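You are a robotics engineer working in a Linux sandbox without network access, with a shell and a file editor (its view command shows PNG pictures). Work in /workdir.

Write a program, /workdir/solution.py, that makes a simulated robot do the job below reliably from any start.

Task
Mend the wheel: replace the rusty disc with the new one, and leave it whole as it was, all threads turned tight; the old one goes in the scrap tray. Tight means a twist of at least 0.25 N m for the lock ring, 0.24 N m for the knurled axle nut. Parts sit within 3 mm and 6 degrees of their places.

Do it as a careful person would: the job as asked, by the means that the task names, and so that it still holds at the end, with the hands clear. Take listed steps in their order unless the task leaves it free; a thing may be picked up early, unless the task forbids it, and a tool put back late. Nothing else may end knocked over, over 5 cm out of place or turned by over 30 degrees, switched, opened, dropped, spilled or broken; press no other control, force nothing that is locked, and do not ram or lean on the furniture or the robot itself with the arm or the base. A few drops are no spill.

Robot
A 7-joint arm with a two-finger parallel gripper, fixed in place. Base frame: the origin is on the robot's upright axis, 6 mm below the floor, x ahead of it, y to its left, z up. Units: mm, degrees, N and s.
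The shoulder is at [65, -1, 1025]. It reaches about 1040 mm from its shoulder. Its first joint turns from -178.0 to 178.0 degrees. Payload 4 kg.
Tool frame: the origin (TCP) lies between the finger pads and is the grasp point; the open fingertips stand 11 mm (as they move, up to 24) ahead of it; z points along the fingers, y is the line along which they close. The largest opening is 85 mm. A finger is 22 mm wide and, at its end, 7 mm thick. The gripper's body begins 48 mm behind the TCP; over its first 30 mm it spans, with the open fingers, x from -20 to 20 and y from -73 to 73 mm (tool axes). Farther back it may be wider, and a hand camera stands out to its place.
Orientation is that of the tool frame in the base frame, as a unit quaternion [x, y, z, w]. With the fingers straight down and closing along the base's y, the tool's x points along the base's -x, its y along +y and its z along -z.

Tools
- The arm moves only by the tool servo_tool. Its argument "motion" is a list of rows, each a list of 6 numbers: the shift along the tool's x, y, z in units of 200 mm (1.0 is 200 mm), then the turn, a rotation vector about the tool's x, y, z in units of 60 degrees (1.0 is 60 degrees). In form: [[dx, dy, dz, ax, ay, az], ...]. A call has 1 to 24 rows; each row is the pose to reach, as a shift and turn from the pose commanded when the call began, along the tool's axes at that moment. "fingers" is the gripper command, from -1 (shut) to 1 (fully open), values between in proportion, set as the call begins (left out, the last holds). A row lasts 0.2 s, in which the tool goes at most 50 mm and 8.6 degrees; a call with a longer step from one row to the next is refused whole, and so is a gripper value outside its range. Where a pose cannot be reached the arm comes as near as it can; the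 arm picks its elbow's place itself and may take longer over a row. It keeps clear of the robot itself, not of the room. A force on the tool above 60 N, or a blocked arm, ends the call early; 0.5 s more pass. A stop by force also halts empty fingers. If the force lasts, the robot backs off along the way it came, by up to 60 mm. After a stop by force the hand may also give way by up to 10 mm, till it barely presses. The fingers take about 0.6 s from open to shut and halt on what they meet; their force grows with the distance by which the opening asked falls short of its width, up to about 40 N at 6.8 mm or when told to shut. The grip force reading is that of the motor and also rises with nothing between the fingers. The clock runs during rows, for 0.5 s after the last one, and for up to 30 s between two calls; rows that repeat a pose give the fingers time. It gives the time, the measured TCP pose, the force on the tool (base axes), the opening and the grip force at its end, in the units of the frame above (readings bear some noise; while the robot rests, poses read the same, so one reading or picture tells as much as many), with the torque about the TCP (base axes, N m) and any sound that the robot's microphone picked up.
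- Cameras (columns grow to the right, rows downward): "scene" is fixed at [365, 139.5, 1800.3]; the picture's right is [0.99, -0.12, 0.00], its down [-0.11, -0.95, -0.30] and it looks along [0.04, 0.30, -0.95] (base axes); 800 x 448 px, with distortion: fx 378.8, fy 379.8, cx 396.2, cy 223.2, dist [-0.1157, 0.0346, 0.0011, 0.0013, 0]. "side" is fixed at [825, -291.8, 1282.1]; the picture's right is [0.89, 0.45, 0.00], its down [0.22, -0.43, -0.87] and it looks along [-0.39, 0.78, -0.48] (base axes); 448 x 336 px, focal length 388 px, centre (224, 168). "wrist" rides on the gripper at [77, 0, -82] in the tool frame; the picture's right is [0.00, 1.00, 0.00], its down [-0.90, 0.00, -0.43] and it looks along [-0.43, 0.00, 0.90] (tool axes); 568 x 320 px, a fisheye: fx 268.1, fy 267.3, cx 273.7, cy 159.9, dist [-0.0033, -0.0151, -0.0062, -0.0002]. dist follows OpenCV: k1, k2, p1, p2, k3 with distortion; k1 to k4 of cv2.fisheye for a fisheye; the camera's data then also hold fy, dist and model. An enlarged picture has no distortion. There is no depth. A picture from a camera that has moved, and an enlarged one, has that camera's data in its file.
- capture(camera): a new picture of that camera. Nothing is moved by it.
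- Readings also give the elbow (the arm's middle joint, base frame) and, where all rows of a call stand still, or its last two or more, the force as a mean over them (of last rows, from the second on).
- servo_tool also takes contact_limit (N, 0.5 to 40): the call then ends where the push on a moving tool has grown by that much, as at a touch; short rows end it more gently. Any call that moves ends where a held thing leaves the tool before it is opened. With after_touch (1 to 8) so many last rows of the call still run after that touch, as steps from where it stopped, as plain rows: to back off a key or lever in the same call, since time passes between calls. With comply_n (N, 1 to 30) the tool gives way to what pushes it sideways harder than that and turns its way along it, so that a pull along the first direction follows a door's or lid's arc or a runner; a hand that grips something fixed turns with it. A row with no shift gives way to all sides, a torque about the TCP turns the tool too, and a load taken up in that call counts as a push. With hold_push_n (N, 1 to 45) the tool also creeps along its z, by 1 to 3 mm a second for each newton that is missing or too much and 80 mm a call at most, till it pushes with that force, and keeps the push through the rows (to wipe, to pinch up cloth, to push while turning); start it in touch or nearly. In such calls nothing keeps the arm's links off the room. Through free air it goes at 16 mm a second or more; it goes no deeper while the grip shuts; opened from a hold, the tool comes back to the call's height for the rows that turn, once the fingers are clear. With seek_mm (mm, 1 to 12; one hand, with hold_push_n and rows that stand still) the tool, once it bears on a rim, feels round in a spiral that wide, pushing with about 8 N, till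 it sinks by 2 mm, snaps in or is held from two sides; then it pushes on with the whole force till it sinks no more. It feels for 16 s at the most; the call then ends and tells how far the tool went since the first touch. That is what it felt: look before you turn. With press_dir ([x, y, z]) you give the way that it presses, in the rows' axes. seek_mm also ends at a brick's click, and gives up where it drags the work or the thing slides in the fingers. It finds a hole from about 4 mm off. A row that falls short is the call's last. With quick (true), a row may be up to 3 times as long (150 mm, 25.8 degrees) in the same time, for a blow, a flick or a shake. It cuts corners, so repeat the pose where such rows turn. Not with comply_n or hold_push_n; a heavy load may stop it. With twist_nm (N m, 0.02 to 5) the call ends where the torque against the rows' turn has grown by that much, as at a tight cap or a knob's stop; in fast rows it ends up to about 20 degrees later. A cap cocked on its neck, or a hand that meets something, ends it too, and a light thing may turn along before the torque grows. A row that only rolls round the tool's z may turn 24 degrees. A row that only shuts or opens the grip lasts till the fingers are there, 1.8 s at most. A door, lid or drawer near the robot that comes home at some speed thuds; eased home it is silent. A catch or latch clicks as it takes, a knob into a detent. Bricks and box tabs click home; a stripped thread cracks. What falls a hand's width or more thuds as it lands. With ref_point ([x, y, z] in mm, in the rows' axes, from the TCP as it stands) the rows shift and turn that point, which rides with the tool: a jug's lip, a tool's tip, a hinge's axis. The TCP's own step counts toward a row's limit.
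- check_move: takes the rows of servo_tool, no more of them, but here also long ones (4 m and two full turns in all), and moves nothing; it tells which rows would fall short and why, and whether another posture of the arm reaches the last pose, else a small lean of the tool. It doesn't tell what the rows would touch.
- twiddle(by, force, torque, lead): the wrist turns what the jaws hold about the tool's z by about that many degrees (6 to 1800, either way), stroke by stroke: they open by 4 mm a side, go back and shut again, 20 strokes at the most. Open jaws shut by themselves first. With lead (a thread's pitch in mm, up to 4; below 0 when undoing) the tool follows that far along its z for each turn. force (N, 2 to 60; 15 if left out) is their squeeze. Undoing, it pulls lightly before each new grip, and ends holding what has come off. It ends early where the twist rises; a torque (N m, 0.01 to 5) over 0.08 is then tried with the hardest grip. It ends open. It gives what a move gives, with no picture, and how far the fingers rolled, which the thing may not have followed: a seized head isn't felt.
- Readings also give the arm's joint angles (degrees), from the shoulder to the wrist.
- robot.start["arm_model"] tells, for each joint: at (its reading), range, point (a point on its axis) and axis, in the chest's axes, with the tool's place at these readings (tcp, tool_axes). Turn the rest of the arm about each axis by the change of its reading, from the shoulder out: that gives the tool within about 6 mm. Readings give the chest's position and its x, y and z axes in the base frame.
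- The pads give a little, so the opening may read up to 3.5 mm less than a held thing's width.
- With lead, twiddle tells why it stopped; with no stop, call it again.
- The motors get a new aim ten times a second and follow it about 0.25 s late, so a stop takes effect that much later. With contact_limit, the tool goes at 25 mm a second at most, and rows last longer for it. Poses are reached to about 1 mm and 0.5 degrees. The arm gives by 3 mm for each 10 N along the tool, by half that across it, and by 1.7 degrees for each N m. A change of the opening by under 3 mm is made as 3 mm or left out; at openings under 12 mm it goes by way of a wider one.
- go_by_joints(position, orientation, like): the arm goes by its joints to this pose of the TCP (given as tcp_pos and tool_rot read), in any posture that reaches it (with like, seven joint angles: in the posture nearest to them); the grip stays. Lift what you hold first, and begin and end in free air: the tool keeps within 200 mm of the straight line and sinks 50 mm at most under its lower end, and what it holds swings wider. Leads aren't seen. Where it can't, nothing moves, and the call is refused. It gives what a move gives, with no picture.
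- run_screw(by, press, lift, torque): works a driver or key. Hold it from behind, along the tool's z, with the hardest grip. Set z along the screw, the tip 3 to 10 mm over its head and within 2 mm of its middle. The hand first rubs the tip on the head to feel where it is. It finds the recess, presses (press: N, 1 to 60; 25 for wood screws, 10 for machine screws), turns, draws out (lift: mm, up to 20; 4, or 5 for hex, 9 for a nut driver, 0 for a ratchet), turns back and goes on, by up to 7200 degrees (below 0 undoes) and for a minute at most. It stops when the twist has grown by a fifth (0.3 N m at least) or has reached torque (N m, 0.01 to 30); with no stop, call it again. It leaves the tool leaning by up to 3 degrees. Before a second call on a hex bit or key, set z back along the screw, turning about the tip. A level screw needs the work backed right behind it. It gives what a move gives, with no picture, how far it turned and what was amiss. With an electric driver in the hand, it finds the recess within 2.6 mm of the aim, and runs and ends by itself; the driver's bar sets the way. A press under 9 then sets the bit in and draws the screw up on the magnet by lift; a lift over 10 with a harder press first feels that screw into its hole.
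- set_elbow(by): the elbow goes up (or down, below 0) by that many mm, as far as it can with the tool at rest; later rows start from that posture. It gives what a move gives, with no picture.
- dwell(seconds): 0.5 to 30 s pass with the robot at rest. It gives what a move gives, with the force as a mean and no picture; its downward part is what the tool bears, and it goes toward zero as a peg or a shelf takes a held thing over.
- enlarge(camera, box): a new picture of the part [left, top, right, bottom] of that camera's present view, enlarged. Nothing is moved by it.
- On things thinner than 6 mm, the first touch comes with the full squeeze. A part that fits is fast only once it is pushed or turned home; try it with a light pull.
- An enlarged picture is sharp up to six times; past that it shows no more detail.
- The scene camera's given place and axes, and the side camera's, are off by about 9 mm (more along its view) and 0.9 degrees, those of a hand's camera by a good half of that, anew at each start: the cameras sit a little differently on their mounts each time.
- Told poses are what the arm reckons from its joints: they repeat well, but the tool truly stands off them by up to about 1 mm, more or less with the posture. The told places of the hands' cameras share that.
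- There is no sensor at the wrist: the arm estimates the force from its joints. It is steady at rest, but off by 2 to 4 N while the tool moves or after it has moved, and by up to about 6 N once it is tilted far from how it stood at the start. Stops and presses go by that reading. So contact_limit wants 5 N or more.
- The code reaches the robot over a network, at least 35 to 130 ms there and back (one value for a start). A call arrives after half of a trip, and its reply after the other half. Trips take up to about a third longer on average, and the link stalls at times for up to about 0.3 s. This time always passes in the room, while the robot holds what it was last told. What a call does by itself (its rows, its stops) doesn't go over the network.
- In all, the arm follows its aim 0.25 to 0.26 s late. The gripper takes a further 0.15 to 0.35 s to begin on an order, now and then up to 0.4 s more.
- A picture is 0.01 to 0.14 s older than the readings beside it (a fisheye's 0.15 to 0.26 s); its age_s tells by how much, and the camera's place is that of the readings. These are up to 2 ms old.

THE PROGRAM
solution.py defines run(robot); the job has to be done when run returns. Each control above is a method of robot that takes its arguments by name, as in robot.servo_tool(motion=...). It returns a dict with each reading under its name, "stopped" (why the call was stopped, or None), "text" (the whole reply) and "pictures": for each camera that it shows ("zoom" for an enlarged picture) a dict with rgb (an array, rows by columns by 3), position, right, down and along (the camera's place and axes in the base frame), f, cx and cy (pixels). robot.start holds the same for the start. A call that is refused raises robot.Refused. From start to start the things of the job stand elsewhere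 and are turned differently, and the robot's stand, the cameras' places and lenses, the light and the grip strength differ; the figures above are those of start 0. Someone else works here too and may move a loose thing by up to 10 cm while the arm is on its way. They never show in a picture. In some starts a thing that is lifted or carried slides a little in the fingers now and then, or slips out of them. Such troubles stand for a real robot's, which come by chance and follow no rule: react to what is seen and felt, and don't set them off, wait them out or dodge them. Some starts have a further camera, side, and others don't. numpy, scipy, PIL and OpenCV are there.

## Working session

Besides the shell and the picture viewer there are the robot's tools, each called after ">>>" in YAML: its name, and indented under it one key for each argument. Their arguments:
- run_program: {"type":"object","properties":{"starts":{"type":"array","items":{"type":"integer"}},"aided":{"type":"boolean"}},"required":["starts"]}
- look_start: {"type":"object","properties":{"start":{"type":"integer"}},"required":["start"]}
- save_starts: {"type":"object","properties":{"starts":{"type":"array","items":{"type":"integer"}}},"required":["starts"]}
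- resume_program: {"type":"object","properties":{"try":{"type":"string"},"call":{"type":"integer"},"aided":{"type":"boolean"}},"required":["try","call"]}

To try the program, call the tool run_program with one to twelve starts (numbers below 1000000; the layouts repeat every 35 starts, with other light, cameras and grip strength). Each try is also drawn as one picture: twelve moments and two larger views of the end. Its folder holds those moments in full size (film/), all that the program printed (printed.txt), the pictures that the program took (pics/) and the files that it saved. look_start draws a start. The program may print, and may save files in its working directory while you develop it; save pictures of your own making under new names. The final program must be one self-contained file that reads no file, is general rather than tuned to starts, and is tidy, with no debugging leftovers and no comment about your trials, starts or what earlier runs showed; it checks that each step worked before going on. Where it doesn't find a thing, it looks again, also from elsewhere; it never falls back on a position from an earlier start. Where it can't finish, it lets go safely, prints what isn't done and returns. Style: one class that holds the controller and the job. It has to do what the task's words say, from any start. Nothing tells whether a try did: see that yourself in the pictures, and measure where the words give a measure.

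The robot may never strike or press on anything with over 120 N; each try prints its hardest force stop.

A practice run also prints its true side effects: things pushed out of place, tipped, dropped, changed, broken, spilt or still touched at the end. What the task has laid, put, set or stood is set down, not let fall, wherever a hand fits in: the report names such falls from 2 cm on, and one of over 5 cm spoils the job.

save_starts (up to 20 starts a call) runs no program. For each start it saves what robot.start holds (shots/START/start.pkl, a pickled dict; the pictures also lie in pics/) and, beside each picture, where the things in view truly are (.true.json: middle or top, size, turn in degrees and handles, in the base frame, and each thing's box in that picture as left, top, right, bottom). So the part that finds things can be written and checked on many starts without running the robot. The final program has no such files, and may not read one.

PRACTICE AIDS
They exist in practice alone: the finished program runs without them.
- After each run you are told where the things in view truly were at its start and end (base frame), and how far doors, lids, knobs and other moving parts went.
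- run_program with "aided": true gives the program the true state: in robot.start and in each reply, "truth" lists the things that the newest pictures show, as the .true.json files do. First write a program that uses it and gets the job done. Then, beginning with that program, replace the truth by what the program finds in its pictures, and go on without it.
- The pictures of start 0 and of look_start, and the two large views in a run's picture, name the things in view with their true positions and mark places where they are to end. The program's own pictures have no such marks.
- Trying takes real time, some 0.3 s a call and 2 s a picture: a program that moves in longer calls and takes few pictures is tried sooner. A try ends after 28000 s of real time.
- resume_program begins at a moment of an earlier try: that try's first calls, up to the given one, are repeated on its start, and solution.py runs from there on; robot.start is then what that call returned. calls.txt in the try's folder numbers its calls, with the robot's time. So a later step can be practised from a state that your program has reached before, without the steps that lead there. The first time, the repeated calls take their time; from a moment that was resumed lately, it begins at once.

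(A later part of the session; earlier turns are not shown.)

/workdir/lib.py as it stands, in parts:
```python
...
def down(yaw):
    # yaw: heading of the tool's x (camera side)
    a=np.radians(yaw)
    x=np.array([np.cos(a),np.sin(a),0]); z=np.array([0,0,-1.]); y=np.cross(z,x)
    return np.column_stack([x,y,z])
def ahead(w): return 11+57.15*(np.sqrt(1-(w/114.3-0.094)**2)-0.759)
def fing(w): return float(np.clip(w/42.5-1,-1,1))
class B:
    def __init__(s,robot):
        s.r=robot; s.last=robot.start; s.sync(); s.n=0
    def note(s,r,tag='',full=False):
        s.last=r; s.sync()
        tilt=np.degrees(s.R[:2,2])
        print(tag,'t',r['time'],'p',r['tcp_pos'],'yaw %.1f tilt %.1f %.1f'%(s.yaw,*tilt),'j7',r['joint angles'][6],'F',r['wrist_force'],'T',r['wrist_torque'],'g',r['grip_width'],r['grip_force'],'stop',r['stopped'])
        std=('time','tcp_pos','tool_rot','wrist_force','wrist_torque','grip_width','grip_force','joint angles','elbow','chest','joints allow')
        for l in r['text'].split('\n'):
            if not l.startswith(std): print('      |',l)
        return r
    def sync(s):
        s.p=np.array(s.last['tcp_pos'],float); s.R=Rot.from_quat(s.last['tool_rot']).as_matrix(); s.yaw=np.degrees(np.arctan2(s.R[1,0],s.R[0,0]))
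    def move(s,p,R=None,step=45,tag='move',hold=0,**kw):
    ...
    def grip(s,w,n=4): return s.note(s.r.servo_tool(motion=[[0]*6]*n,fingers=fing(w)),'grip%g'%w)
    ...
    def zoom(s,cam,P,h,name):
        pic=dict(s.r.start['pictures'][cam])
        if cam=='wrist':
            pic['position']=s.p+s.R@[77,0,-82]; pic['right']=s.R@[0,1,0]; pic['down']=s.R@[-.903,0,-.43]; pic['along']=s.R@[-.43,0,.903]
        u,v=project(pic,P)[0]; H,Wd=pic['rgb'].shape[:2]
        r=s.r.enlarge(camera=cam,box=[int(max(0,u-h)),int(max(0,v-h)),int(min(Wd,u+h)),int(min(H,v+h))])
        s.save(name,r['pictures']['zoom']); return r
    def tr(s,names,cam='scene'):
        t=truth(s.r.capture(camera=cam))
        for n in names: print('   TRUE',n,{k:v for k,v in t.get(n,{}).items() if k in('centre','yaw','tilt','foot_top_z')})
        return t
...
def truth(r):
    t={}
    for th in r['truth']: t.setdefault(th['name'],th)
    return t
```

View /workdir/pics/a.png

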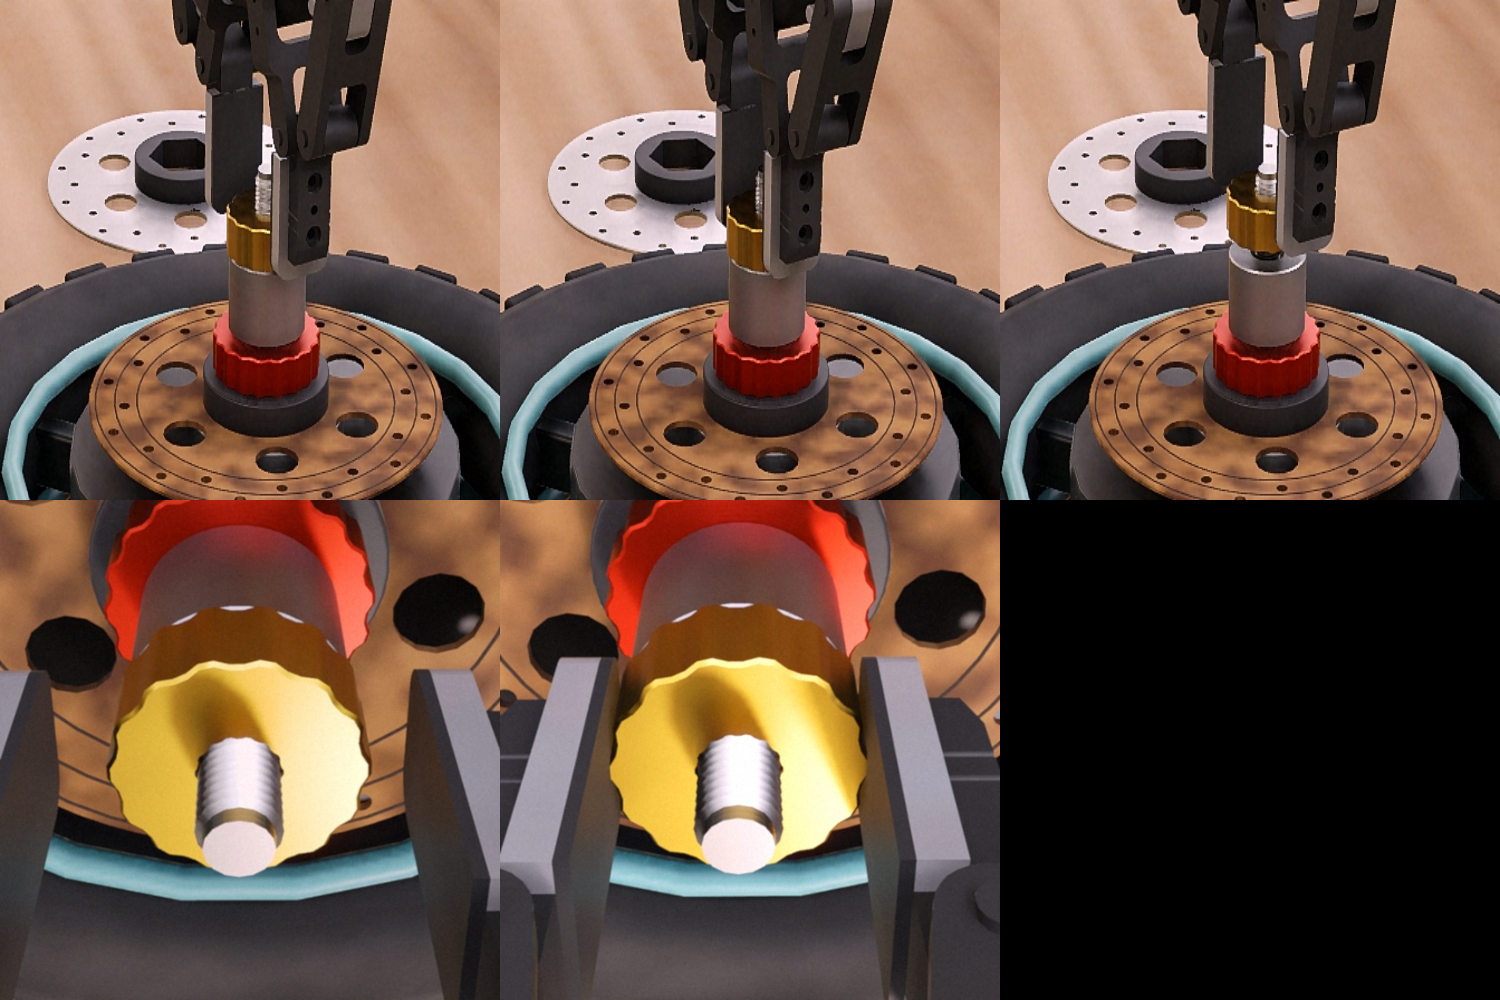

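```bash
cd /workdir; cat > body.py <<'E'
NUT,SP,RING,OLD,NEW,WH='knurled axle nut','axle spacer','lock ring','rusty disc','new disc','rear scooter wheel'
def roll(b,deg,dz=0,step=23.5,tag='roll',**kw):
    n=int(np.ceil(abs(deg)/step))
    rows=[[0,0,dz*k/n/200,0,0,deg*k/n/60] for k in range(1,n+1)]
    return b.note(b.r.servo_tool(motion=rows,**kw),tag)
def run(robot):
    b=B(robot); T=truth(robot.start)
    W=np.array(T[WH]['centre']); N=np.array(T[NEW]['centre']); z0=T[WH]['foot_top_z'][0]
    at=lambda z,xy=W:[xy[0],xy[1],z0+z]
    h=np.degrees(np.arctan2(W[1],W[0]-60))
    b.move(at(260),down(h+90))
    b.move(at(200),down(h),fingers=fing(42))
    z=119.5+ahead(31)
    b.move(at(z),down(h),step=20)
    roll(b,165)
    for i in range(22):
        b.move(at(z),down(b.yaw),tag='fix')
        b.grip(0,1)
        try: roll(b,-320,-1.33)
        except robot.Refused as e:
            print('refused',e); roll(b,-320)
        t=b.tr([NUT],'wrist')
        z+=1.33
        if i>=3:
            p0=b.p.copy()
            r=b.note(robot.servo_tool(motion=[[0,0,-3/200,0,0,0]]*2),'pull')
            if b.p[2]-p0[2]>2: break
            b.note(robot.servo_tool(motion=[[0,0,3/200,0,0,0]],fingers=fing(42)),'open')
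        else: b.grip(42,1)
        roll(b,320)
    b.zoom('side',at(120),28,'s2'); b.zoom('wrist',b.p-[0,0,12],60,'w2')
    b.move(at(200),down(b.yaw),step=10)
    b.zoom('side',at(120),28,'s3'); b.zoom('wrist',b.p-[0,0,12],60,'w3'); b.zoom('wrist',at(130),60,'w4')
    b.tr([NUT],'wrist')
E
cat lib.py body.py > solution.py
```

```text
(no output)
```

>>> run_program:
  starts: [0]
  aided: true

```text
start 0: the program ran to its end; ended at 135 s after 62 calls; force stops 0; side effects: hub nut is still touched; picture: runs/005_start0/film.png
truly, at the start (base frame, mm): rear scooter wheel middle [436.0, 535.0, 818.0], turned -58.0 degrees; new disc middle [261.0, 804.0, 752.0], turned 123.0 degrees; axle spacer middle [436.0, 535.0, 851.0], turned -58.0 degrees; lock ring middle [436.0, 535.0, 832.0], turned 171.0 degrees; knurled axle nut middle [436.0, 535.0, 870.0], turned 46.0 degrees; rusty disc middle [436.0, 535.0, 819.0], turned -58.0 degrees; scrap tray top [640.0, 230.0, 750.0], turned -67.0 degrees
truly, at the end (base frame, mm): rear scooter wheel middle [436.0, 535.0, 818.0], turned -58.0 degrees; new disc middle [261.0, 804.0, 752.0], turned 123.0 degrees; axle spacer middle [436.0, 535.0, 851.0], turned -58.0 degrees; lock ring middle [436.0, 535.0, 832.0], turned 171.0 degrees; knurled axle nut middle [435.0, 534.0, 927.0], turned 80.0 degrees; rusty disc middle [436.0, 535.0, 819.0], turned -58.0 degrees; scrap tray top [640.0, 230.0, 750.0], turned -67.0 degrees; leaflet middle [734.0, 718.0, 879.0], turned -41.0 degrees; scrap tray middle [640.0, 230.0, 760.0], turned -67.0 degrees
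lt 0.0 0.0 j7 134.8 F [2.2, 0.0, -0.9] T [0.06, -0.06, -0.01] g 32.1 39.7 stop None
   TRUE knurled axle nut {'centre': [436.0, 535.0, 878.0], 'yaw': 162.0, 'tilt': 0, 'foot_top_z': [872.0, 885.0]}
pull t 99.2 p [437.2, 534.8, 897.4] yaw -149.9 tilt -0.1 -0.0 j7 134.8 F [3.1, 0.9, -4.6] T [0.07, -0.04, -0.03] g 32.1 40.1 stop None
open t 100.5 p [435.8, 535.2, 897.4] yaw -150.5 tilt -0.1 -0.0 j7 134.2 F [0.2, -1.5, -0.8] T [0.27, 0.06, 0.03] g 42.1 0.1 stop None
roll t 106.2 p [435.6, 535.7, 897.8] yaw -110.2 tilt -0.2 -0.1 j7 -143.5 F [0.0, -0.9, -0.8] T [0.19, 0.06, 0.02] g 42.1 0.0 stop None
fix t 107.0 p [435.8, 534.5, 897.7] yaw -110.0 tilt -0.2 -0.1 j7 -143.1 F [-0.2, -0.5, -1.2] T [0.12, 0.06, 0.03] g 42.1 0.0 stop None
grip0 t 108.7 p [436.9, 534.0, 896.8] yaw -110.0 tilt 0.0 -0.3 j7 -143.1 F [2.0, 0.4, -0.4] T [0.1, -0.04, 0.06] g 31.3 39.9 stop None
      | mean force: [1.29, -0.11, -0.53]
roll t 114.5 p [436.1, 534.8, 899.2] yaw -150.1 tilt 0.2 0.1 j7 134.2 F [-0.3, 1.0, 1.5] T [-0.05, 0.09, -0.02] g 30.8 39.7 stop None
   TRUE knurled axle nut {'centre': [436.0, 535.0, 879.0], 'yaw': 120.0, 'tilt': 0, 'foot_top_z': [872.0, 885.0]}
pull t 115.6 p [436.3, 534.2, 901.0] yaw -150.1 tilt 0.2 0.1 j7 134.2 F [1.1, 0.0, -3.8] T [0.09, 0.32, 0.0] g 30.8 39.8 stop None
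open t 116.9 p [436.0, 534.5, 898.4] yaw -150.1 tilt 0.2 0.1 j7 134.0 F [-1.3, -0.9, -0.7] T [0.16, -0.06, 0.03] g 42.1 0.1 stop None
roll t 122.6 p [436.2, 534.6, 898.5] yaw -110.3 tilt 0.2 -0.0 j7 -143.3 F [0.8, 0.7, -1.4] T [-0.11, 0.12, -0.01] g 42.1 0.1 stop None
fix t 123.4 p [436.4, 534.5, 899.1] yaw -110.2 tilt 0.3 0.0 j7 -143.2 F [0.8, -0.1, -3.2] T [0.05, 0.04, 0.01] g 42.1 0.2 stop None
grip0 t 125.1 p [436.8, 534.5, 898.7] yaw -110.2 tilt -0.2 0.0 j7 -143.2 F [0.1, 1.7, -1.9] T [-0.08, -0.04, -0.08] g 31.6 39.6 stop None
      | mean force: [0.15, 1.09, -1.7]
roll t 130.9 p [436.6, 534.8, 899.7] yaw -150.1 tilt 0.1 0.0 j7 134.3 F [1.8, -1.2, -1.5] T [0.26, 0.17, -0.08] g 31.6 39.8 stop None
   TRUE knurled axle nut {'centre': [436.0, 535.0, 880.0], 'yaw': 80.0, 'tilt': 0, 'foot_top_z': [873.0, 886.0]}
pull t 132.0 p [436.6, 535.0, 902.6] yaw -150.2 tilt 0.1 0.0 j7 134.4 F [0.4, -0.3, -2.3] T [0.07, 0.12, -0.14] g 31.6 40.4 stop None
move t 134.0 p [435.3, 534.9, 946.9] yaw -150.2 tilt -0.0 0.1 j7 137.0 F [-0.1, -0.7, -2.9] T [0.23, 0.15, -0.08] g 31.6 39.5 stop None
   TRUE knurled axle nut {'centre': [435.0, 534.0, 927.0], 'yaw': 80.0, 'tilt': 0, 'foot_top_z': [920.0, 933.0]}
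```

```bash
cd /workdir; cd runs/005_start0; cut -c1-190 printed.txt | grep -v "mean force" | head -60; python3 -c "
import cv2,numpy as np
a=[cv2.resize(cv2.imread(n+'.png'),(500,500)) for n in ['s2','s3','w2','w3','w4']]
cv2.imwrite('../../pics/a.png',np.vstack([np.hstack(a[:3]),np.hstack(a[3:]+[a[0]*0])]))"
```

```text
move t 3.3 p [434.9, 535.0, 1005.5] yaw 145.1 tilt 0.2 -0.2 j7 92.4 F [1.3, 0.5, -0.1] T [-0.01, 0.21, 0.0] g 85.3 0.1 stop None
move t 7.0 p [437.6, 534.8, 947.0] yaw 54.8 tilt -0.3 0.5 j7 7.9 F [-0.3, 0.7, -2.6] T [-0.09, -0.03, -0.01] g 41.6 0.1 stop None
move t 8.4 p [435.5, 534.3, 889.1] yaw 54.8 tilt 0.1 -0.4 j7 9.5 F [0.8, 0.8, -2.0] T [-0.03, 0.11, -0.04] g 41.6 0.0 stop None
roll t 11.8 p [435.1, 534.2, 888.6] yaw -110.4 tilt 0.1 -0.3 j7 -142.1 F [-0.4, -0.7, -1.3] T [0.17, 0.12, -0.04] g 41.6 0.1 stop None
fix t 12.6 p [436.2, 535.9, 889.5] yaw -110.2 tilt 0.1 -0.2 j7 -142.2 F [0.9, 1.3, -1.1] T [-0.19, 0.22, 0.0] g 41.6 0.1 stop None
grip0 t 14.3 p [437.3, 535.1, 890.2] yaw -110.4 tilt 0.3 -0.2 j7 -142.2 F [0.3, -2.6, -1.8] T [-0.03, -0.24, 0.04] g 31.6 39.8 stop None
roll t 20.1 p [437.0, 534.8, 891.3] yaw -149.7 tilt 0.0 -0.1 j7 134.8 F [1.0, -3.8, -2.3] T [0.04, 0.07, -0.07] g 31.3 39.6 stop None
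   TRUE knurled axle nut {'centre': [436.0, 535.0, 871.0], 'yaw': 2.0, 'tilt': 0, 'foot_top_z': [865.0, 878.0]}
grip42 t 21.4 p [436.2, 536.0, 891.4] yaw -150.2 tilt 0.0 -0.1 j7 134.4 F [1.2, 0.5, -1.8] T [0.01, 0.32, -0.03] g 42.4 0.0 stop None
roll t 27.1 p [436.2, 535.6, 890.8] yaw -110.2 tilt 0.0 0.2 j7 -142.0 F [0.1, -1.2, -0.2] T [0.09, 0.0, -0.08] g 42.4 0.0 stop None
fix t 27.9 p [436.4, 535.6, 890.9] yaw -110.0 tilt -0.1 0.1 j7 -141.7 F [0.1, -1.3, -0.4] T [0.1, 0.0, -0.07] g 42.4 0.1 stop None
grip0 t 29.6 p [437.1, 534.0, 889.8] yaw -110.1 tilt -0.2 -0.4 j7 -142.0 F [1.0, -3.1, -1.4] T [0.0, 0.1, -0.1] g 31.6 39.9 stop None
roll t 35.3 p [436.6, 534.6, 891.0] yaw -150.1 tilt -0.1 -0.1 j7 134.0 F [1.5, -1.5, -0.5] T [0.22, 0.27, -0.11] g 31.6 40.0 stop None
   TRUE knurled axle nut {'centre': [436.0, 535.0, 873.0], 'yaw': -37.0, 'tilt': 0, 'foot_top_z': [866.0, 879.0]}
grip42 t 36.6 p [436.3, 535.0, 892.7] yaw -150.1 tilt -0.1 -0.1 j7 134.2 F [1.4, -0.9, -1.7] T [0.16, 0.23, 0.0] g 41.6 0.0 stop None
roll t 42.3 p [436.1, 535.4, 892.8] yaw -110.3 tilt -0.0 -0.2 j7 -143.4 F [0.3, -1.1, -1.2] T [0.28, 0.19, -0.04] g 41.6 0.0 stop None
fix t 43.1 p [436.2, 535.2, 891.1] yaw -110.2 tilt -0.0 -0.2 j7 -143.2 F [-0.3, 0.0, -0.2] T [0.13, -0.03, -0.04] g 41.6 0.0 stop None
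grip0 t 44.8 p [437.1, 534.6, 891.1] yaw -110.2 tilt 0.1 -0.2 j7 -143.2 F [2.6, 1.0, -1.2] T [0.0, 0.1, 0.01] g 32.1 40.0 stop None
roll t 50.5 p [436.8, 534.8, 892.2] yaw -150.0 tilt 0.2 0.2 j7 133.7 F [2.9, -0.9, -2.3] T [0.14, 0.11, -0.03] g 32.1 39.6 stop None
   TRUE knurled axle nut {'centre': [436.0, 535.0, 874.0], 'yaw': -77.0, 'tilt': 0, 'foot_top_z': [868.0, 881.0]}
grip42 t 51.6 p [436.0, 535.0, 892.7] yaw -150.1 tilt -0.1 0.2 j7 133.8 F [0.0, -0.2, -1.1] T [0.05, 0.02, -0.12] g 42.1 0.0 stop None
roll t 57.3 p [435.9, 535.2, 893.1] yaw -110.2 tilt -0.1 0.1 j7 -142.9 F [0.3, 0.2, -1.5] T [-0.07, 0.15, -0.01] g 42.1 0.0 stop None
fix t 58.1 p [435.6, 534.1, 892.7] yaw -110.2 tilt -0.0 0.3 j7 -142.7 F [1.5, -1.2, -0.6] T [0.12, 0.37, 0.04] g 42.1 0.1 stop None
grip0 t 59.8 p [436.9, 534.1, 893.4] yaw -110.2 tilt 0.0 -0.3 j7 -143.1 F [1.5, -1.2, -1.4] T [-0.02, -0.09, 0.03] g 31.3 39.5 stop None
roll t 65.5 p [436.4, 534.7, 894.1] yaw -150.2 tilt 0.2 0.2 j7 133.7 F [-0.2, -1.6, -2.2] T [0.17, 0.03, 0.04] g 31.3 39.6 stop None
   TRUE knurled axle nut {'centre': [436.0, 535.0, 875.0], 'yaw': -118.0, 'tilt': 0, 'foot_top_z': [869.0, 882.0]}
pull t 66.6 p [436.5, 534.6, 894.2] yaw -150.2 tilt 0.1 0.1 j7 133.8 F [-0.5, -0.9, -7.5] T [0.18, 0.01, 0.02] g 31.3 39.6 stop None
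open t 67.9 p [436.1, 534.3, 894.6] yaw -150.2 tilt 0.1 0.1 j7 133.8 F [-1.2, 0.1, -1.8] T [-0.01, -0.1, 0.03] g 42.4 0.0 stop None
roll t 73.7 p [436.4, 534.3, 894.1] yaw -110.4 tilt 0.2 -0.0 j7 -143.1 F [0.6, 0.6, -0.3] T [-0.1, 0.21, -0.17] g 42.4 0.0 stop None
fix t 74.5 p [435.2, 535.6, 895.2] yaw -110.1 tilt 0.1 -0.1 j7 -143.2 F [0.4, -0.9, -0.2] T [0.13, 0.2, -0.24] g 42.4 0.0 stop None
grip0 t 76.3 p [437.4, 534.8, 895.8] yaw -110.3 tilt 0.0 0.0 j7 -143.3 F [3.7, 0.2, 0.4] T [0.08, 0.26, -0.13] g 31.6 39.6 stop None
roll t 82.0 p [437.2, 535.0, 897.0] yaw -150.1 tilt 0.1 0.1 j7 134.3 F [5.1, -0.9, 1.1] T [0.24, 0.02, -0.14] g 31.6 40.3 stop None
   TRUE knurled axle nut {'centre': [436.0, 535.0, 877.0], 'yaw': -158.0, 'tilt': 0, 'foot_top_z': [870.0, 883.0]}
pull t 83.1 p [437.2, 535.0, 897.0] yaw -150.1 tilt -0.0 0.1 j7 134.4 F [5.5, 0.1, -2.9] T [0.23, 0.0, -0.13] g 31.6 39.7 stop None
open t 84.5 p [434.8, 535.0, 895.8] yaw -150.0 tilt -0.0 0.1 j7 134.1 F [-0.4, -0.3, -1.2] T [0.05, 0.09, -0.02] g 41.6 0.0 stop None
roll t 90.3 p [435.8, 535.0, 895.8] yaw -110.2 tilt -0.1 0.1 j7 -143.0 F [1.2, -0.1, -0.7] T [0.08, 0.19, 0.04] g 41.6 0.2 stop None
fix t 91.1 p [436.3, 535.0, 896.4] yaw -110.2 tilt -0.2 -0.4 j7 -143.5 F [0.1, 0.5, -1.1] T [0.03, 0.17, -0.06] g 41.6 0.1 stop None
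grip0 t 92.3 p [437.2, 534.7, 896.5] yaw -110.2 tilt 0.0 -0.4 j7 -143.5 F [2.7, -0.7, 0.3] T [0.18, 0.14, -0.05] g 32.1 39.9 stop None
roll t 98.0 p [437.2, 534.8, 897.4] yaw -149.8 tilt 0.0 0.0 j7 134.8 F [2.2, 0.0, -0.9] T [0.06, -0.06, -0.01] g 32.1 39.7 stop None
   TRUE knurled axle nut {'centre': [436.0, 535.0, 878.0], 'yaw': 162.0, 'tilt': 0, 'foot_top_z': [872.0, 885.0]}
pull t 99.2 p [437.2, 534.8, 897.4] yaw -149.9 tilt -0.1 -0.0 j7 134.8 F [3.1, 0.9, -4.6] T [0.07, -0.04, -0.03] g 32.1 40.1 stop None
open t 100.5 p [435.8, 535.2, 897.4] yaw -150.5 tilt -0.1 -0.0 j7 134.2 F [0.2, -1.5, -0.8] T [0.27, 0.06, 0.03] g 42.1 0.1 stop None
roll t 106.2 p [435.6, 535.7, 897.8] yaw -110.2 tilt -0.2 -0.1 j7 -143.5 F [0.0, -0.9, -0.8] T [0.19, 0.06, 0.02] g 42.1 0.0 stop None
fix t 107.0 p [435.8, 534.5, 897.7] yaw -110.0 tilt -0.2 -0.1 j7 -143.1 F [-0.2, -0.5, -1.2] T [0.12, 0.06, 0.03] g 42.1 0.0 stop None
grip0 t 108.7 p [436.9, 534.0, 896.8] yaw -110.0 tilt 0.0 -0.3 j7 -143.1 F [2.0, 0.4, -0.4] T [0.1, -0.04, 0.06] g 31.3 39.9 stop None
roll t 114.5 p [436.1, 534.8, 899.2] yaw -150.1 tilt 0.2 0.1 j7 134.2 F [-0.3, 1.0, 1.5] T [-0.05, 0.09, -0.02] g 30.8 39.7 stop None
   TRUE knurled axle nut {'centre': [436.0, 535.0, 879.0], 'yaw': 120.0, 'tilt': 0, 'foot_top_z': [872.0, 885.0]}
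pull t 115.6 p [436.3, 534.2, 901.0] yaw -150.1 tilt 0.2 0.1 j7 134.2 F [1.1, 0.0, -3.8] T [0.09, 0.32, 0.0] g 30.8 39.8 stop None
open t 116.9 p [436.0, 534.5, 898.4] yaw -150.1 tilt 0.2 0.1 j7 134.0 F [-1.3, -0.9, -0.7] T [0.16, -0.06, 0.03] g 42.1 0.1 stop None
roll t 122.6 p [436.2, 534.6, 898.5] yaw -110.3 tilt 0.2 -0.0 j7 -143.3 F [0.8, 0.7, -1.4] T [-0.11, 0.12, -0.01] g 42.1 0.1 stop None
fix t 123.4 p [436.4, 534.5, 899.1] yaw -110.2 tilt 0.3 0.0 j7 -143.2 F [0.8, -0.1, -3.2] T [0.05, 0.04, 0.01] g 42.1 0.2 stop None
grip0 t 125.1 p [436.8, 534.5, 898.7] yaw -110.2 tilt -0.2 0.0 j7 -143.2 F [0.1, 1.7, -1.9] T [-0.08, -0.04, -0.08] g 31.6 39.6 stop None
roll t 130.9 p [436.6, 534.8, 899.7] yaw -150.1 tilt 0.1 0.0 j7 134.3 F [1.8, -1.2, -1.5] T [0.26, 0.17, -0.08] g 31.6 39.8 stop None
   TRUE knurled axle nut {'centre': [436.0, 535.0, 880.0], 'yaw': 80.0, 'tilt': 0, 'foot_top_z': [873.0, 886.0]}
pull t 132.0 p [436.6, 535.0, 902.6] yaw -150.2 tilt 0.1 0.0 j7 134.4 F [0.4, -0.3, -2.3] T [0.07, 0.12, -0.14] g 31.6 40.4 stop None
move t 134.0 p [435.3, 534.9, 946.9] yaw -150.2 tilt -0.0 0.1 j7 137.0 F [-0.1, -0.7, -2.9] T [0.23, 0.15, -0.08] g 31.6 39.5 stop None
   TRUE knurled axle nut {'centre': [435.0, 534.0, 927.0], 'yaw': 80.0, 'tilt': 0, 'foot_top_z': [920.0, 933.0]}
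```

View /workdir/pics/a.png

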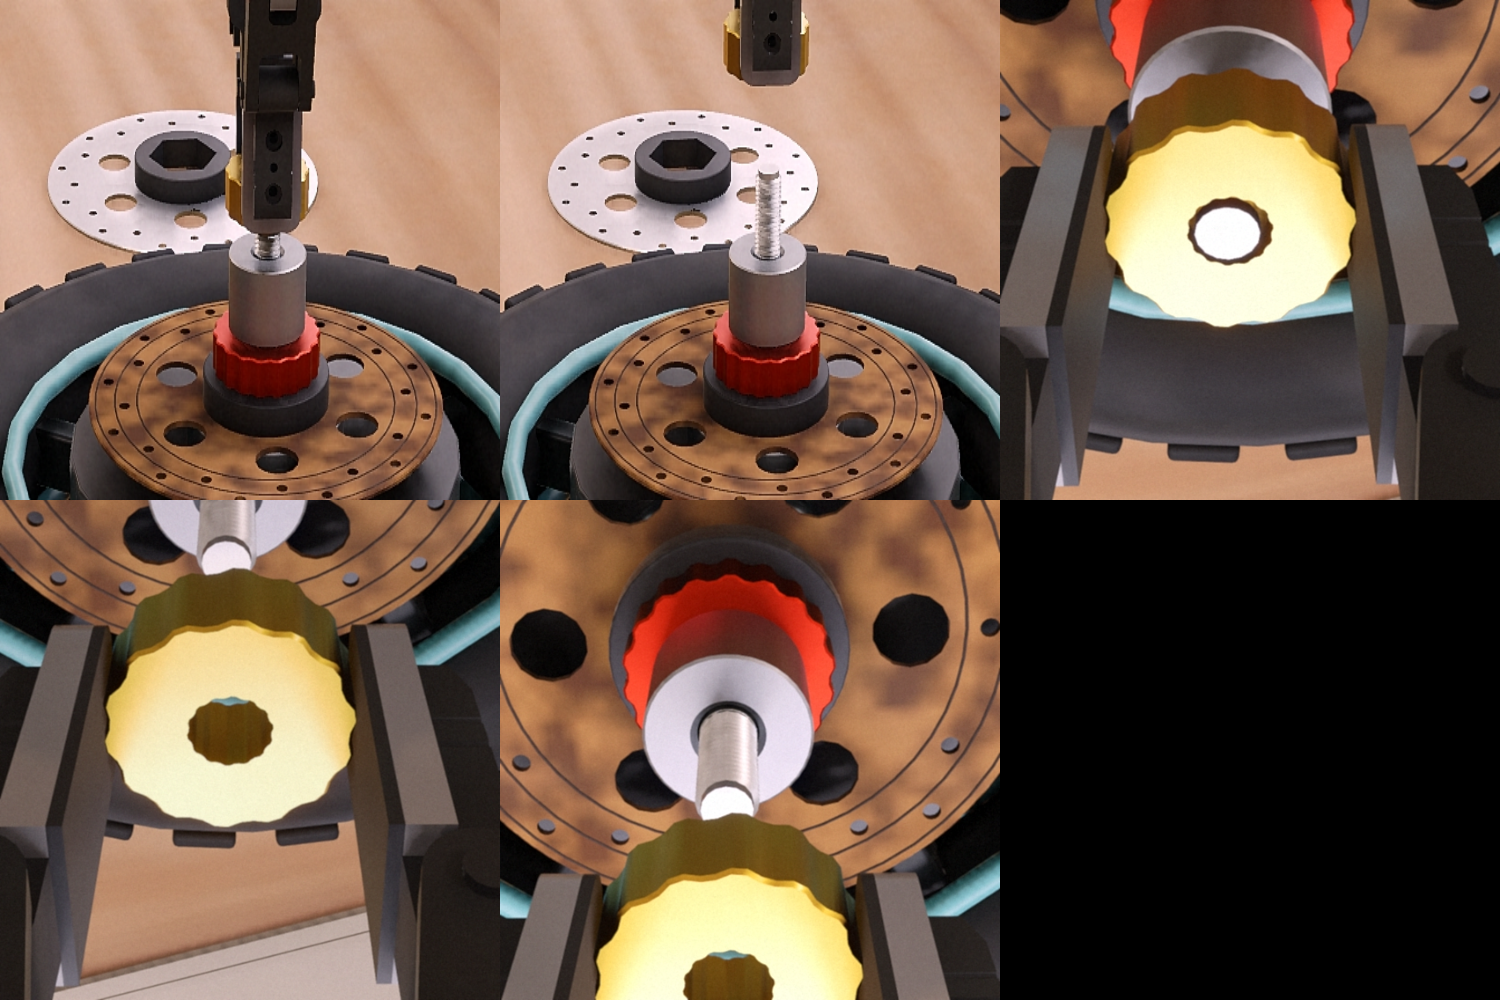

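```bash
cd /workdir; tail -5 runs/005_start0/calls.txt; cat >> lib.py <<'E'
NUT,SP,RING,OLD,NEW,WH='knurled axle nut','axle spacer','lock ring','rusty disc','new disc','rear scooter wheel'
def roll(b,deg,dz=0,step=23.5,tag='roll',**kw):
    n=int(np.ceil(abs(deg)/step))
    rows=[[0,0,dz*k/n/200,0,0,deg*k/n/60] for k in range(1,n+1)]
    return b.note(b.r.servo_tool(motion=rows,**kw),tag)
E
python3 - <<'E'
import re
s=open('/workdir/lib.py').read()
s=s.replace("pic=dict(s.r.start['pictures'][cam])","pic=dict(s.cams[cam])")
s=s.replace("s.r=robot; s.last=robot.start; s.sync(); s.n=0","s.r=robot; s.last=robot.start; s.sync(); s.n=0; s.cams={c:robot.capture(camera=c)['pictures'][c] for c in ('side','wrist')}")
s=s.replace("s.r=robot; s.last=robot.start; s.sync()","s.r=robot; s.last=robot.start if 'tcp_pos' in robot.start else robot.dwell(seconds=0.5); s.sync()")
open('/workdir/lib.py','w').write(s)
E
cat > body.py <<'E'
def run(robot):
    b=B(robot)
    W=np.array([436,535.]); z0=746
    at=lambda z,xy=W:[xy[0],xy[1],z0+z]
    h=np.degrees(np.arctan2(W[1],W[0]-60))
    P1=[240,600];P2=[200,660];P3=[540,330]
    roll(b,150)
    b.move(at(200,P1),down(h))
    b.move(at(40,P1),down(h))
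    b.move(at(15,P1),down(h),step=3,contact_limit=6)
    b.tr([NUT],'wrist')
    b.grip(45,1)
    b.move(at(80,P1),down(h))
    b.zoom('wrist',at(8,P1),60,'w_nut')
    b.move(at(200,P1),down(h))
    b.move(at(200),down(h))
    b.move(at(100+ahead(29)),down(h),step=20)
    b.grip(0,1)
    b.zoom('wrist',at(115),60,'w_sp0')
    b.move(at(190),down(h),step=10)
    b.zoom('wrist',b.p-[0,0,12],60,'w_sp1')
    b.zoom('side',at(120),28,'s_sp1')
    b.zoom('wrist',at(100),50,'w_sp2')
    b.move(at(190,P2),down(h))
    b.move(at(45,P2),down(h))
    b.move(at(20,P2),down(h),step=3,contact_limit=6)
    b.tr([SP],'wrist')
    b.grip(52,1)
    b.move(at(80,P2),down(h))
    b.zoom('wrist',at(12,P2),60,'w_sp3')
    b.move(at(200,P2),down(h))
    b.move(at(200),down(h))
    z=82+ahead(41)
    b.move(at(z),down(h),step=20)
    roll(b,165)
    for i in range(10):
        b.move(at(z),down(b.yaw),tag='fix')
        b.grip(0,1)
        if i==0: b.zoom('side',at(100),28,'s_r0'); b.zoom('wrist',at(88),70,'w_r0')
        roll(b,-330,-1.0)
        t=b.tr([RING],'wrist')
        z=t[RING]['foot_top_z'][0]-z0+2.5+ahead(41)
        if i>=1:
            p0=b.p.copy()
            r=b.note(robot.servo_tool(motion=[[0,0,-6/200,0,0,0]]*2),'pull')
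            if b.p[2]-p0[2]>4.5: break
            b.note(robot.servo_tool(motion=[[0,0,6/200,0,0,0]],fingers=fing(52)),'open')
        else: b.grip(52,1)
        roll(b,330)
    b.move(at(190),down(b.yaw),step=10)
    b.zoom('side',at(120),28,'s_r1'); b.zoom('wrist',b.p-[0,0,12],70,'w_r1'); b.zoom('wrist',at(90),50,'w_r2')
    b.tr([RING],'wrist')
E
cat lib.py body.py > solution.py
```

```text
58 134.0 s servo_tool
59 134.1 s enlarge
60 134.2 s enlarge
61 134.3 s enlarge
62 134.5 s capture
```

>>> resume_program:
  try: "runs/005_start0"
  call: 62
  aided: true

```text
start 0: the program ran to its end; ended at 235 s after 62 calls; force stops 0; side effects: hub ring is still touched; picture: runs/006_start0/film.png
truly, at the start (base frame, mm): rear scooter wheel middle [436.0, 535.0, 818.0], turned -58.0 degrees; new disc middle [261.0, 804.0, 752.0], turned 123.0 degrees; axle spacer middle [436.0, 535.0, 851.0], turned -58.0 degrees; lock ring middle [436.0, 535.0, 832.0], turned 171.0 degrees; knurled axle nut middle [436.0, 535.0, 870.0], turned 46.0 degrees; rusty disc middle [436.0, 535.0, 819.0], turned -58.0 degrees; scrap tray top [640.0, 230.0, 750.0], turned -67.0 degrees
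truly, at the end (base frame, mm): rear scooter wheel middle [436.0, 535.0, 818.0], turned -58.0 degrees; new disc middle [261.0, 804.0, 752.0], turned 123.0 degrees; axle spacer middle [199.0, 660.0, 758.0], turned -62.0 degrees; lock ring middle [435.0, 536.0, 918.0], turned 43.0 degrees; knurled axle nut middle [239.0, 600.0, 753.0], turned -75.0 degrees; rusty disc middle [436.0, 535.0, 819.0], turned -58.0 degrees; scrap tray top [640.0, 230.0, 750.0], turned -67.0 degrees; leaflet middle [734.0, 718.0, 879.0], turned -41.0 degrees; scrap tray middle [640.0, 230.0, 760.0], turned -67.0 degrees
5.2, 852.7] yaw -140.4 tilt 0.2 0.1 j7 140.9 F [2.1, -0.7, -1.6] T [0.05, 0.0, -0.09] g 41.6 39.8 stop None
   TRUE lock ring {'centre': [436.0, 535.0, 834.0], 'yaw': 110.0, 'tilt': 0, 'foot_top_z': [828.0, 840.0]}
pull t 198.7 p [437.2, 535.2, 852.7] yaw -140.4 tilt 0.2 0.1 j7 141.0 F [3.7, 1.4, -10.2] T [0.18, -0.05, -0.07] g 41.6 39.3 stop None
open t 200.0 p [436.3, 535.4, 852.8] yaw -140.4 tilt 0.2 0.1 j7 141.0 F [1.0, -0.4, -1.1] T [0.1, 0.29, -0.01] g 52.9 0.0 stop None
roll t 205.8 p [436.6, 535.2, 853.3] yaw -110.5 tilt 0.1 0.1 j7 -141.3 F [1.0, 0.0, -1.3] T [-0.05, 0.15, -0.06] g 52.9 0.0 stop None
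fix t 206.6 p [435.2, 535.5, 852.6] yaw -110.4 tilt -0.2 0.0 j7 -141.4 F [-0.2, 0.0, -1.5] T [-0.04, 0.02, -0.07] g 52.9 0.0 stop None
grip0 t 208.3 p [437.1, 534.5, 853.8] yaw -110.4 tilt 0.1 -0.3 j7 -141.5 F [2.4, -1.1, -0.6] T [0.13, -0.21, 0.0] g 42.1 39.6 stop None
      | mean force: [1.56, -0.55, -0.88]
roll t 214.0 p [436.5, 534.9, 854.3] yaw -140.1 tilt 0.0 -0.1 j7 139.6 F [3.6, -0.6, -0.3] T [0.17, 0.11, -0.03] g 42.1 39.4 stop None
   TRUE lock ring {'centre': [436.0, 535.0, 834.0], 'yaw': 80.0, 'tilt': 0, 'foot_top_z': [828.0, 840.0]}
pull t 215.2 p [436.3, 534.7, 858.0] yaw -139.9 tilt 0.1 -0.2 j7 140.0 F [4.4, 1.4, -5.4] T [0.04, 0.17, -0.14] g 42.1 39.4 stop None
open t 216.5 p [435.3, 535.1, 853.9] yaw -140.4 tilt 0.2 -0.2 j7 139.3 F [0.6, -0.3, -1.3] T [0.1, 0.13, -0.09] g 52.9 0.1 stop None
roll t 222.4 p [435.9, 534.9, 853.3] yaw -110.4 tilt -0.0 -0.2 j7 -141.4 F [-0.1, -1.8, -1.1] T [0.28, 0.08, -0.08] g 52.9 0.1 stop None
fix t 223.2 p [435.8, 534.9, 853.5] yaw -110.1 tilt -0.0 -0.2 j7 -141.2 F [0.0, -1.3, -1.3] T [0.23, 0.08, -0.09] g 52.9 0.1 stop None
grip0 t 224.9 p [436.9, 534.5, 853.9] yaw -110.2 tilt 0.1 -0.3 j7 -141.4 F [1.7, -3.0, -0.5] T [0.11, 0.21, -0.05] g 41.3 39.4 stop None
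      | mean force: [1.27, -2.33, -0.81]
roll t 230.8 p [436.0, 534.9, 854.4] yaw -140.2 tilt 0.1 -0.1 j7 139.4 F [2.2, 0.3, -1.5] T [-0.2, 0.13, 0.01] g 41.3 39.9 stop None
   TRUE lock ring {'centre': [436.0, 535.0, 835.0], 'yaw': 43.0, 'tilt': 0, 'foot_top_z': [829.0, 841.0]}
pull t 231.9 p [435.9, 534.5, 859.6] yaw -140.3 tilt 0.1 -0.1 j7 139.4 F [4.4, 0.5, -2.6] T [0.02, 0.34, -0.15] g 41.3 39.1 stop None
move t 234.2 p [435.9, 535.6, 937.1] yaw -140.3 tilt -0.0 0.1 j7 144.3 F [0.4, 0.2, -1.0] T [-0.03, 0.26, -0.13] g 41.3 39.5 stop None
   TRUE lock ring {'centre': [435.0, 536.0, 918.0], 'yaw': 43.0, 'tilt': 0, 'foot_top_z': [911.0, 924.0]}
```

```bash
cd /workdir; cat > mont.py <<'E'
import sys,cv2,numpy as np
# mont.py size cols files...
S=int(sys.argv[1]); C=int(sys.argv[2]); a=[]
for n in sys.argv[3:]:
    im=cv2.imread(n if n.endswith('.png') else n+'.png')
    k=S/max(im.shape[:2]); im=cv2.resize(im,None,fx=k,fy=k,interpolation=cv2.INTER_AREA)
    cv2.putText(im,n.split('/')[-1][:24],(4,14),0,.5,(0,255,255),1); a.append(im)
H=max(i.shape[0] for i in a); Wd=max(i.shape[1] for i in a)
a=[cv2.copyMakeBorder(i,0,H-i.shape[0],0,Wd-i.shape[1],0) for i in a]
while len(a)%C: a.append(a[0]*0)
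cv2.imwrite('/workdir/pics/a.png',np.vstack([np.hstack(a[i:i+C]) for i in range(0,len(a),C)]))
E
cd runs/006_start0; cut -c1-190 printed.txt | grep -v "mean force" | head -42; python3 ../../mont.py 400 4 w_nut w_sp0 w_sp1 s_sp1 w_sp2 w_sp3 s_r0 w_r0 s_r1 w_r1 w_r2
```

```text
roll t 137.5 p [435.7, 534.8, 947.0] yaw 59.9 tilt -0.1 -0.1 j7 20.6 F [1.0, 1.0, -0.5] T [-0.21, 0.24, 0.02] g 31.6 39.8 stop None
move t 139.1 p [240.2, 600.0, 946.2] yaw 54.8 tilt 0.3 0.0 j7 1.2 F [-0.6, 0.2, -0.4] T [-0.04, 0.0, -0.05] g 31.6 39.7 stop None
move t 140.7 p [239.0, 600.2, 784.9] yaw 54.8 tilt -0.2 0.0 j7 6.9 F [0.3, 0.8, -2.1] T [-0.03, 0.12, 0.07] g 31.6 39.7 stop None
move t 142.6 p [239.7, 600.1, 772.7] yaw 54.8 tilt -0.2 0.0 j7 7.1 F [0.1, 0.5, 1.7] T [0.07, 0.02, 0.04] g 31.6 39.7 stop stopped in row 7: the force on the tool changed by as much as was a
      | stopped in row 7: the force on the tool changed by as much as was asked; the commanded pose now lies on the row's line, as far along as the tool got
   TRUE knurled axle nut {'centre': [239.0, 600.0, 753.0], 'yaw': -75.0, 'tilt': 0, 'foot_top_z': [746.0, 759.0]}
grip45 t 143.9 p [239.7, 600.1, 772.7] yaw 54.8 tilt -0.2 0.0 j7 7.1 F [0.1, 0.4, 1.3] T [0.07, 0.01, 0.04] g 44.8 0.1 stop None
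move t 144.9 p [240.3, 600.2, 825.7] yaw 55.3 tilt -0.1 -0.1 j7 5.6 F [0.6, -0.9, -2.0] T [0.18, 0.15, -0.06] g 44.8 0.1 stop None
move t 147.0 p [239.6, 600.6, 945.3] yaw 54.7 tilt -0.2 -0.1 j7 0.4 F [1.3, -1.4, -1.2] T [0.3, 0.23, -0.03] g 44.8 0.1 stop None
move t 148.6 p [435.5, 535.0, 946.8] yaw 55.0 tilt 0.2 0.4 j7 15.8 F [-0.6, 0.7, -1.4] T [-0.08, 0.01, -0.02] g 44.8 0.0 stop None
move t 150.8 p [436.3, 534.8, 870.8] yaw 54.9 tilt 0.4 -0.2 j7 18.8 F [0.7, 1.2, -0.9] T [-0.15, 0.18, -0.07] g 44.8 0.0 stop None
grip0 t 152.5 p [436.8, 534.9, 870.6] yaw 54.9 tilt -0.2 -0.2 j7 18.8 F [0.1, -1.3, 0.4] T [0.2, 0.13, -0.02] g 29.7 39.7 stop None
move t 154.8 p [436.2, 535.0, 936.6] yaw 54.9 tilt -0.1 -0.1 j7 15.7 F [0.2, -1.0, -1.3] T [0.21, 0.17, -0.07] g 29.7 39.7 stop None
move t 157.0 p [199.5, 659.6, 934.4] yaw 54.8 tilt 0.3 0.0 j7 -10.7 F [1.5, -0.3, -1.7] T [0.09, 0.24, -0.16] g 29.7 39.5 stop None
move t 158.5 p [199.9, 660.2, 791.0] yaw 54.9 tilt 0.1 0.1 j7 -4.8 F [-0.3, -0.1, -2.0] T [0.02, 0.06, -0.05] g 29.2 39.8 stop None
move t 160.7 p [199.9, 660.7, 778.0] yaw 54.9 tilt 0.0 0.2 j7 -4.7 F [1.5, 0.4, -0.4] T [-0.16, 0.37, -0.01] g 29.2 39.5 stop stopped in row 8: the force on the tool changed by as much as wa
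      | stopped in row 8: the force on the tool changed by as much as was asked; the commanded pose now lies on the row's line, as far along as the tool got
   TRUE axle spacer {'centre': [199.0, 660.0, 758.0], 'yaw': -62.0, 'tilt': 0, 'foot_top_z': [746.0, 770.0]}
grip52 t 162.0 p [199.9, 660.6, 777.9] yaw 54.9 tilt 0.0 0.2 j7 -4.7 F [1.4, 0.5, -0.5] T [-0.13, 0.37, -0.02] g 52.1 0.1 stop None
move t 163.0 p [200.6, 659.9, 825.7] yaw 54.9 tilt 0.0 -0.3 j7 -6.3 F [0.1, -0.8, -1.5] T [0.18, 0.02, 0.02] g 52.1 0.1 stop None
move t 165.4 p [199.4, 660.5, 945.4] yaw 54.9 tilt 0.0 -0.3 j7 -12.0 F [-1.0, 0.1, 0.1] T [0.18, -0.05, 0.02] g 52.1 0.1 stop None
move t 168.0 p [436.0, 535.1, 945.4] yaw 55.0 tilt -0.3 0.1 j7 15.2 F [0.4, -0.6, -0.3] T [0.12, 0.17, -0.11] g 52.1 0.1 stop None
move t 170.3 p [436.9, 534.1, 850.2] yaw 55.0 tilt 0.2 -0.0 j7 19.3 F [0.7, -0.1, -1.4] T [0.08, 0.18, 0.03] g 52.1 0.0 stop None
roll t 173.8 p [437.1, 535.0, 850.5] yaw -110.6 tilt 0.3 0.4 j7 -139.1 F [2.3, 0.8, -1.6] T [-0.11, 0.44, -0.07] g 52.1 0.1 stop None
fix t 174.6 p [435.9, 534.7, 851.2] yaw -110.4 tilt -0.3 -0.2 j7 -139.5 F [0.3, 1.3, -0.9] T [-0.08, 0.19, -0.08] g 52.1 0.0 stop None
grip0 t 176.2 p [437.1, 534.3, 851.2] yaw -110.4 tilt -0.2 -0.1 j7 -139.5 F [2.5, -0.9, -1.0] T [0.3, 0.07, 0.0] g 42.1 39.7 stop None
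roll t 182.2 p [436.9, 534.6, 851.9] yaw -140.2 tilt 0.1 0.0 j7 141.1 F [2.0, -0.9, -1.6] T [0.19, 0.18, 0.0] g 42.1 39.4 stop None
   TRUE lock ring {'centre': [436.0, 535.0, 833.0], 'yaw': 141.0, 'tilt': 0, 'foot_top_z': [827.0, 839.0]}
grip52 t 183.5 p [435.7, 534.7, 852.0] yaw -140.2 tilt 0.1 0.0 j7 140.9 F [0.1, -0.4, -0.4] T [0.11, 0.22, -0.02] g 52.9 0.0 stop None
roll t 189.3 p [435.8, 534.4, 852.3] yaw -110.5 tilt -0.2 0.0 j7 -141.7 F [1.4, -0.1, -1.8] T [0.13, 0.29, -0.1] g 52.9 0.1 stop None
fix t 190.1 p [435.6, 535.4, 851.8] yaw -110.2 tilt -0.2 0.1 j7 -141.6 F [-0.2, -1.5, -1.4] T [0.27, 0.08, -0.09] g 52.9 0.1 stop None
grip0 t 191.9 p [437.0, 535.0, 852.0] yaw -110.4 tilt 0.1 -0.1 j7 -141.7 F [2.1, 0.7, -1.0] T [0.02, 0.05, -0.08] g 42.1 40.0 stop None
roll t 197.6 p [437.2, 535.2, 852.7] yaw -140.4 tilt 0.2 0.1 j7 140.9 F [2.1, -0.7, -1.6] T [0.05, 0.0, -0.09] g 41.6 39.8 stop None
   TRUE lock ring {'centre': [436.0, 535.0, 834.0], 'yaw': 110.0, 'tilt': 0, 'foot_top_z': [828.0, 840.0]}
pull t 198.7 p [437.2, 535.2, 852.7] yaw -140.4 tilt 0.2 0.1 j7 141.0 F [3.7, 1.4, -10.2] T [0.18, -0.05, -0.07] g 41.6 39.3 stop None
open t 200.0 p [436.3, 535.4, 852.8] yaw -140.4 tilt 0.2 0.1 j7 141.0 F [1.0, -0.4, -1.1] T [0.1, 0.29, -0.01] g 52.9 0.0 stop None
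roll t 205.8 p [436.6, 535.2, 853.3] yaw -110.5 tilt 0.1 0.1 j7 -141.3 F [1.0, 0.0, -1.3] T [-0.05, 0.15, -0.06] g 52.9 0.0 stop None
fix t 206.6 p [435.2, 535.5, 852.6] yaw -110.4 tilt -0.2 0.0 j7 -141.4 F [-0.2, 0.0, -1.5] T [-0.04, 0.02, -0.07] g 52.9 0.0 stop None
grip0 t 208.3 p [437.1, 534.5, 853.8] yaw -110.4 tilt 0.1 -0.3 j7 -141.5 F [2.4, -1.1, -0.6] T [0.13, -0.21, 0.0] g 42.1 39.6 stop None
roll t 214.0 p [436.5, 534.9, 854.3] yaw -140.1 tilt 0.0 -0.1 j7 139.6 F [3.6, -0.6, -0.3] T [0.17, 0.11, -0.03] g 42.1 39.4 stop None
   TRUE lock ring {'centre': [436.0, 535.0, 834.0], 'yaw': 80.0, 'tilt': 0, 'foot_top_z': [828.0, 840.0]}
pull t 215.2 p [436.3, 534.7, 858.0] yaw -139.9 tilt 0.1 -0.2 j7 140.0 F [4.4, 1.4, -5.4] T [0.04, 0.17, -0.14] g 42.1 39.4 stop None
```

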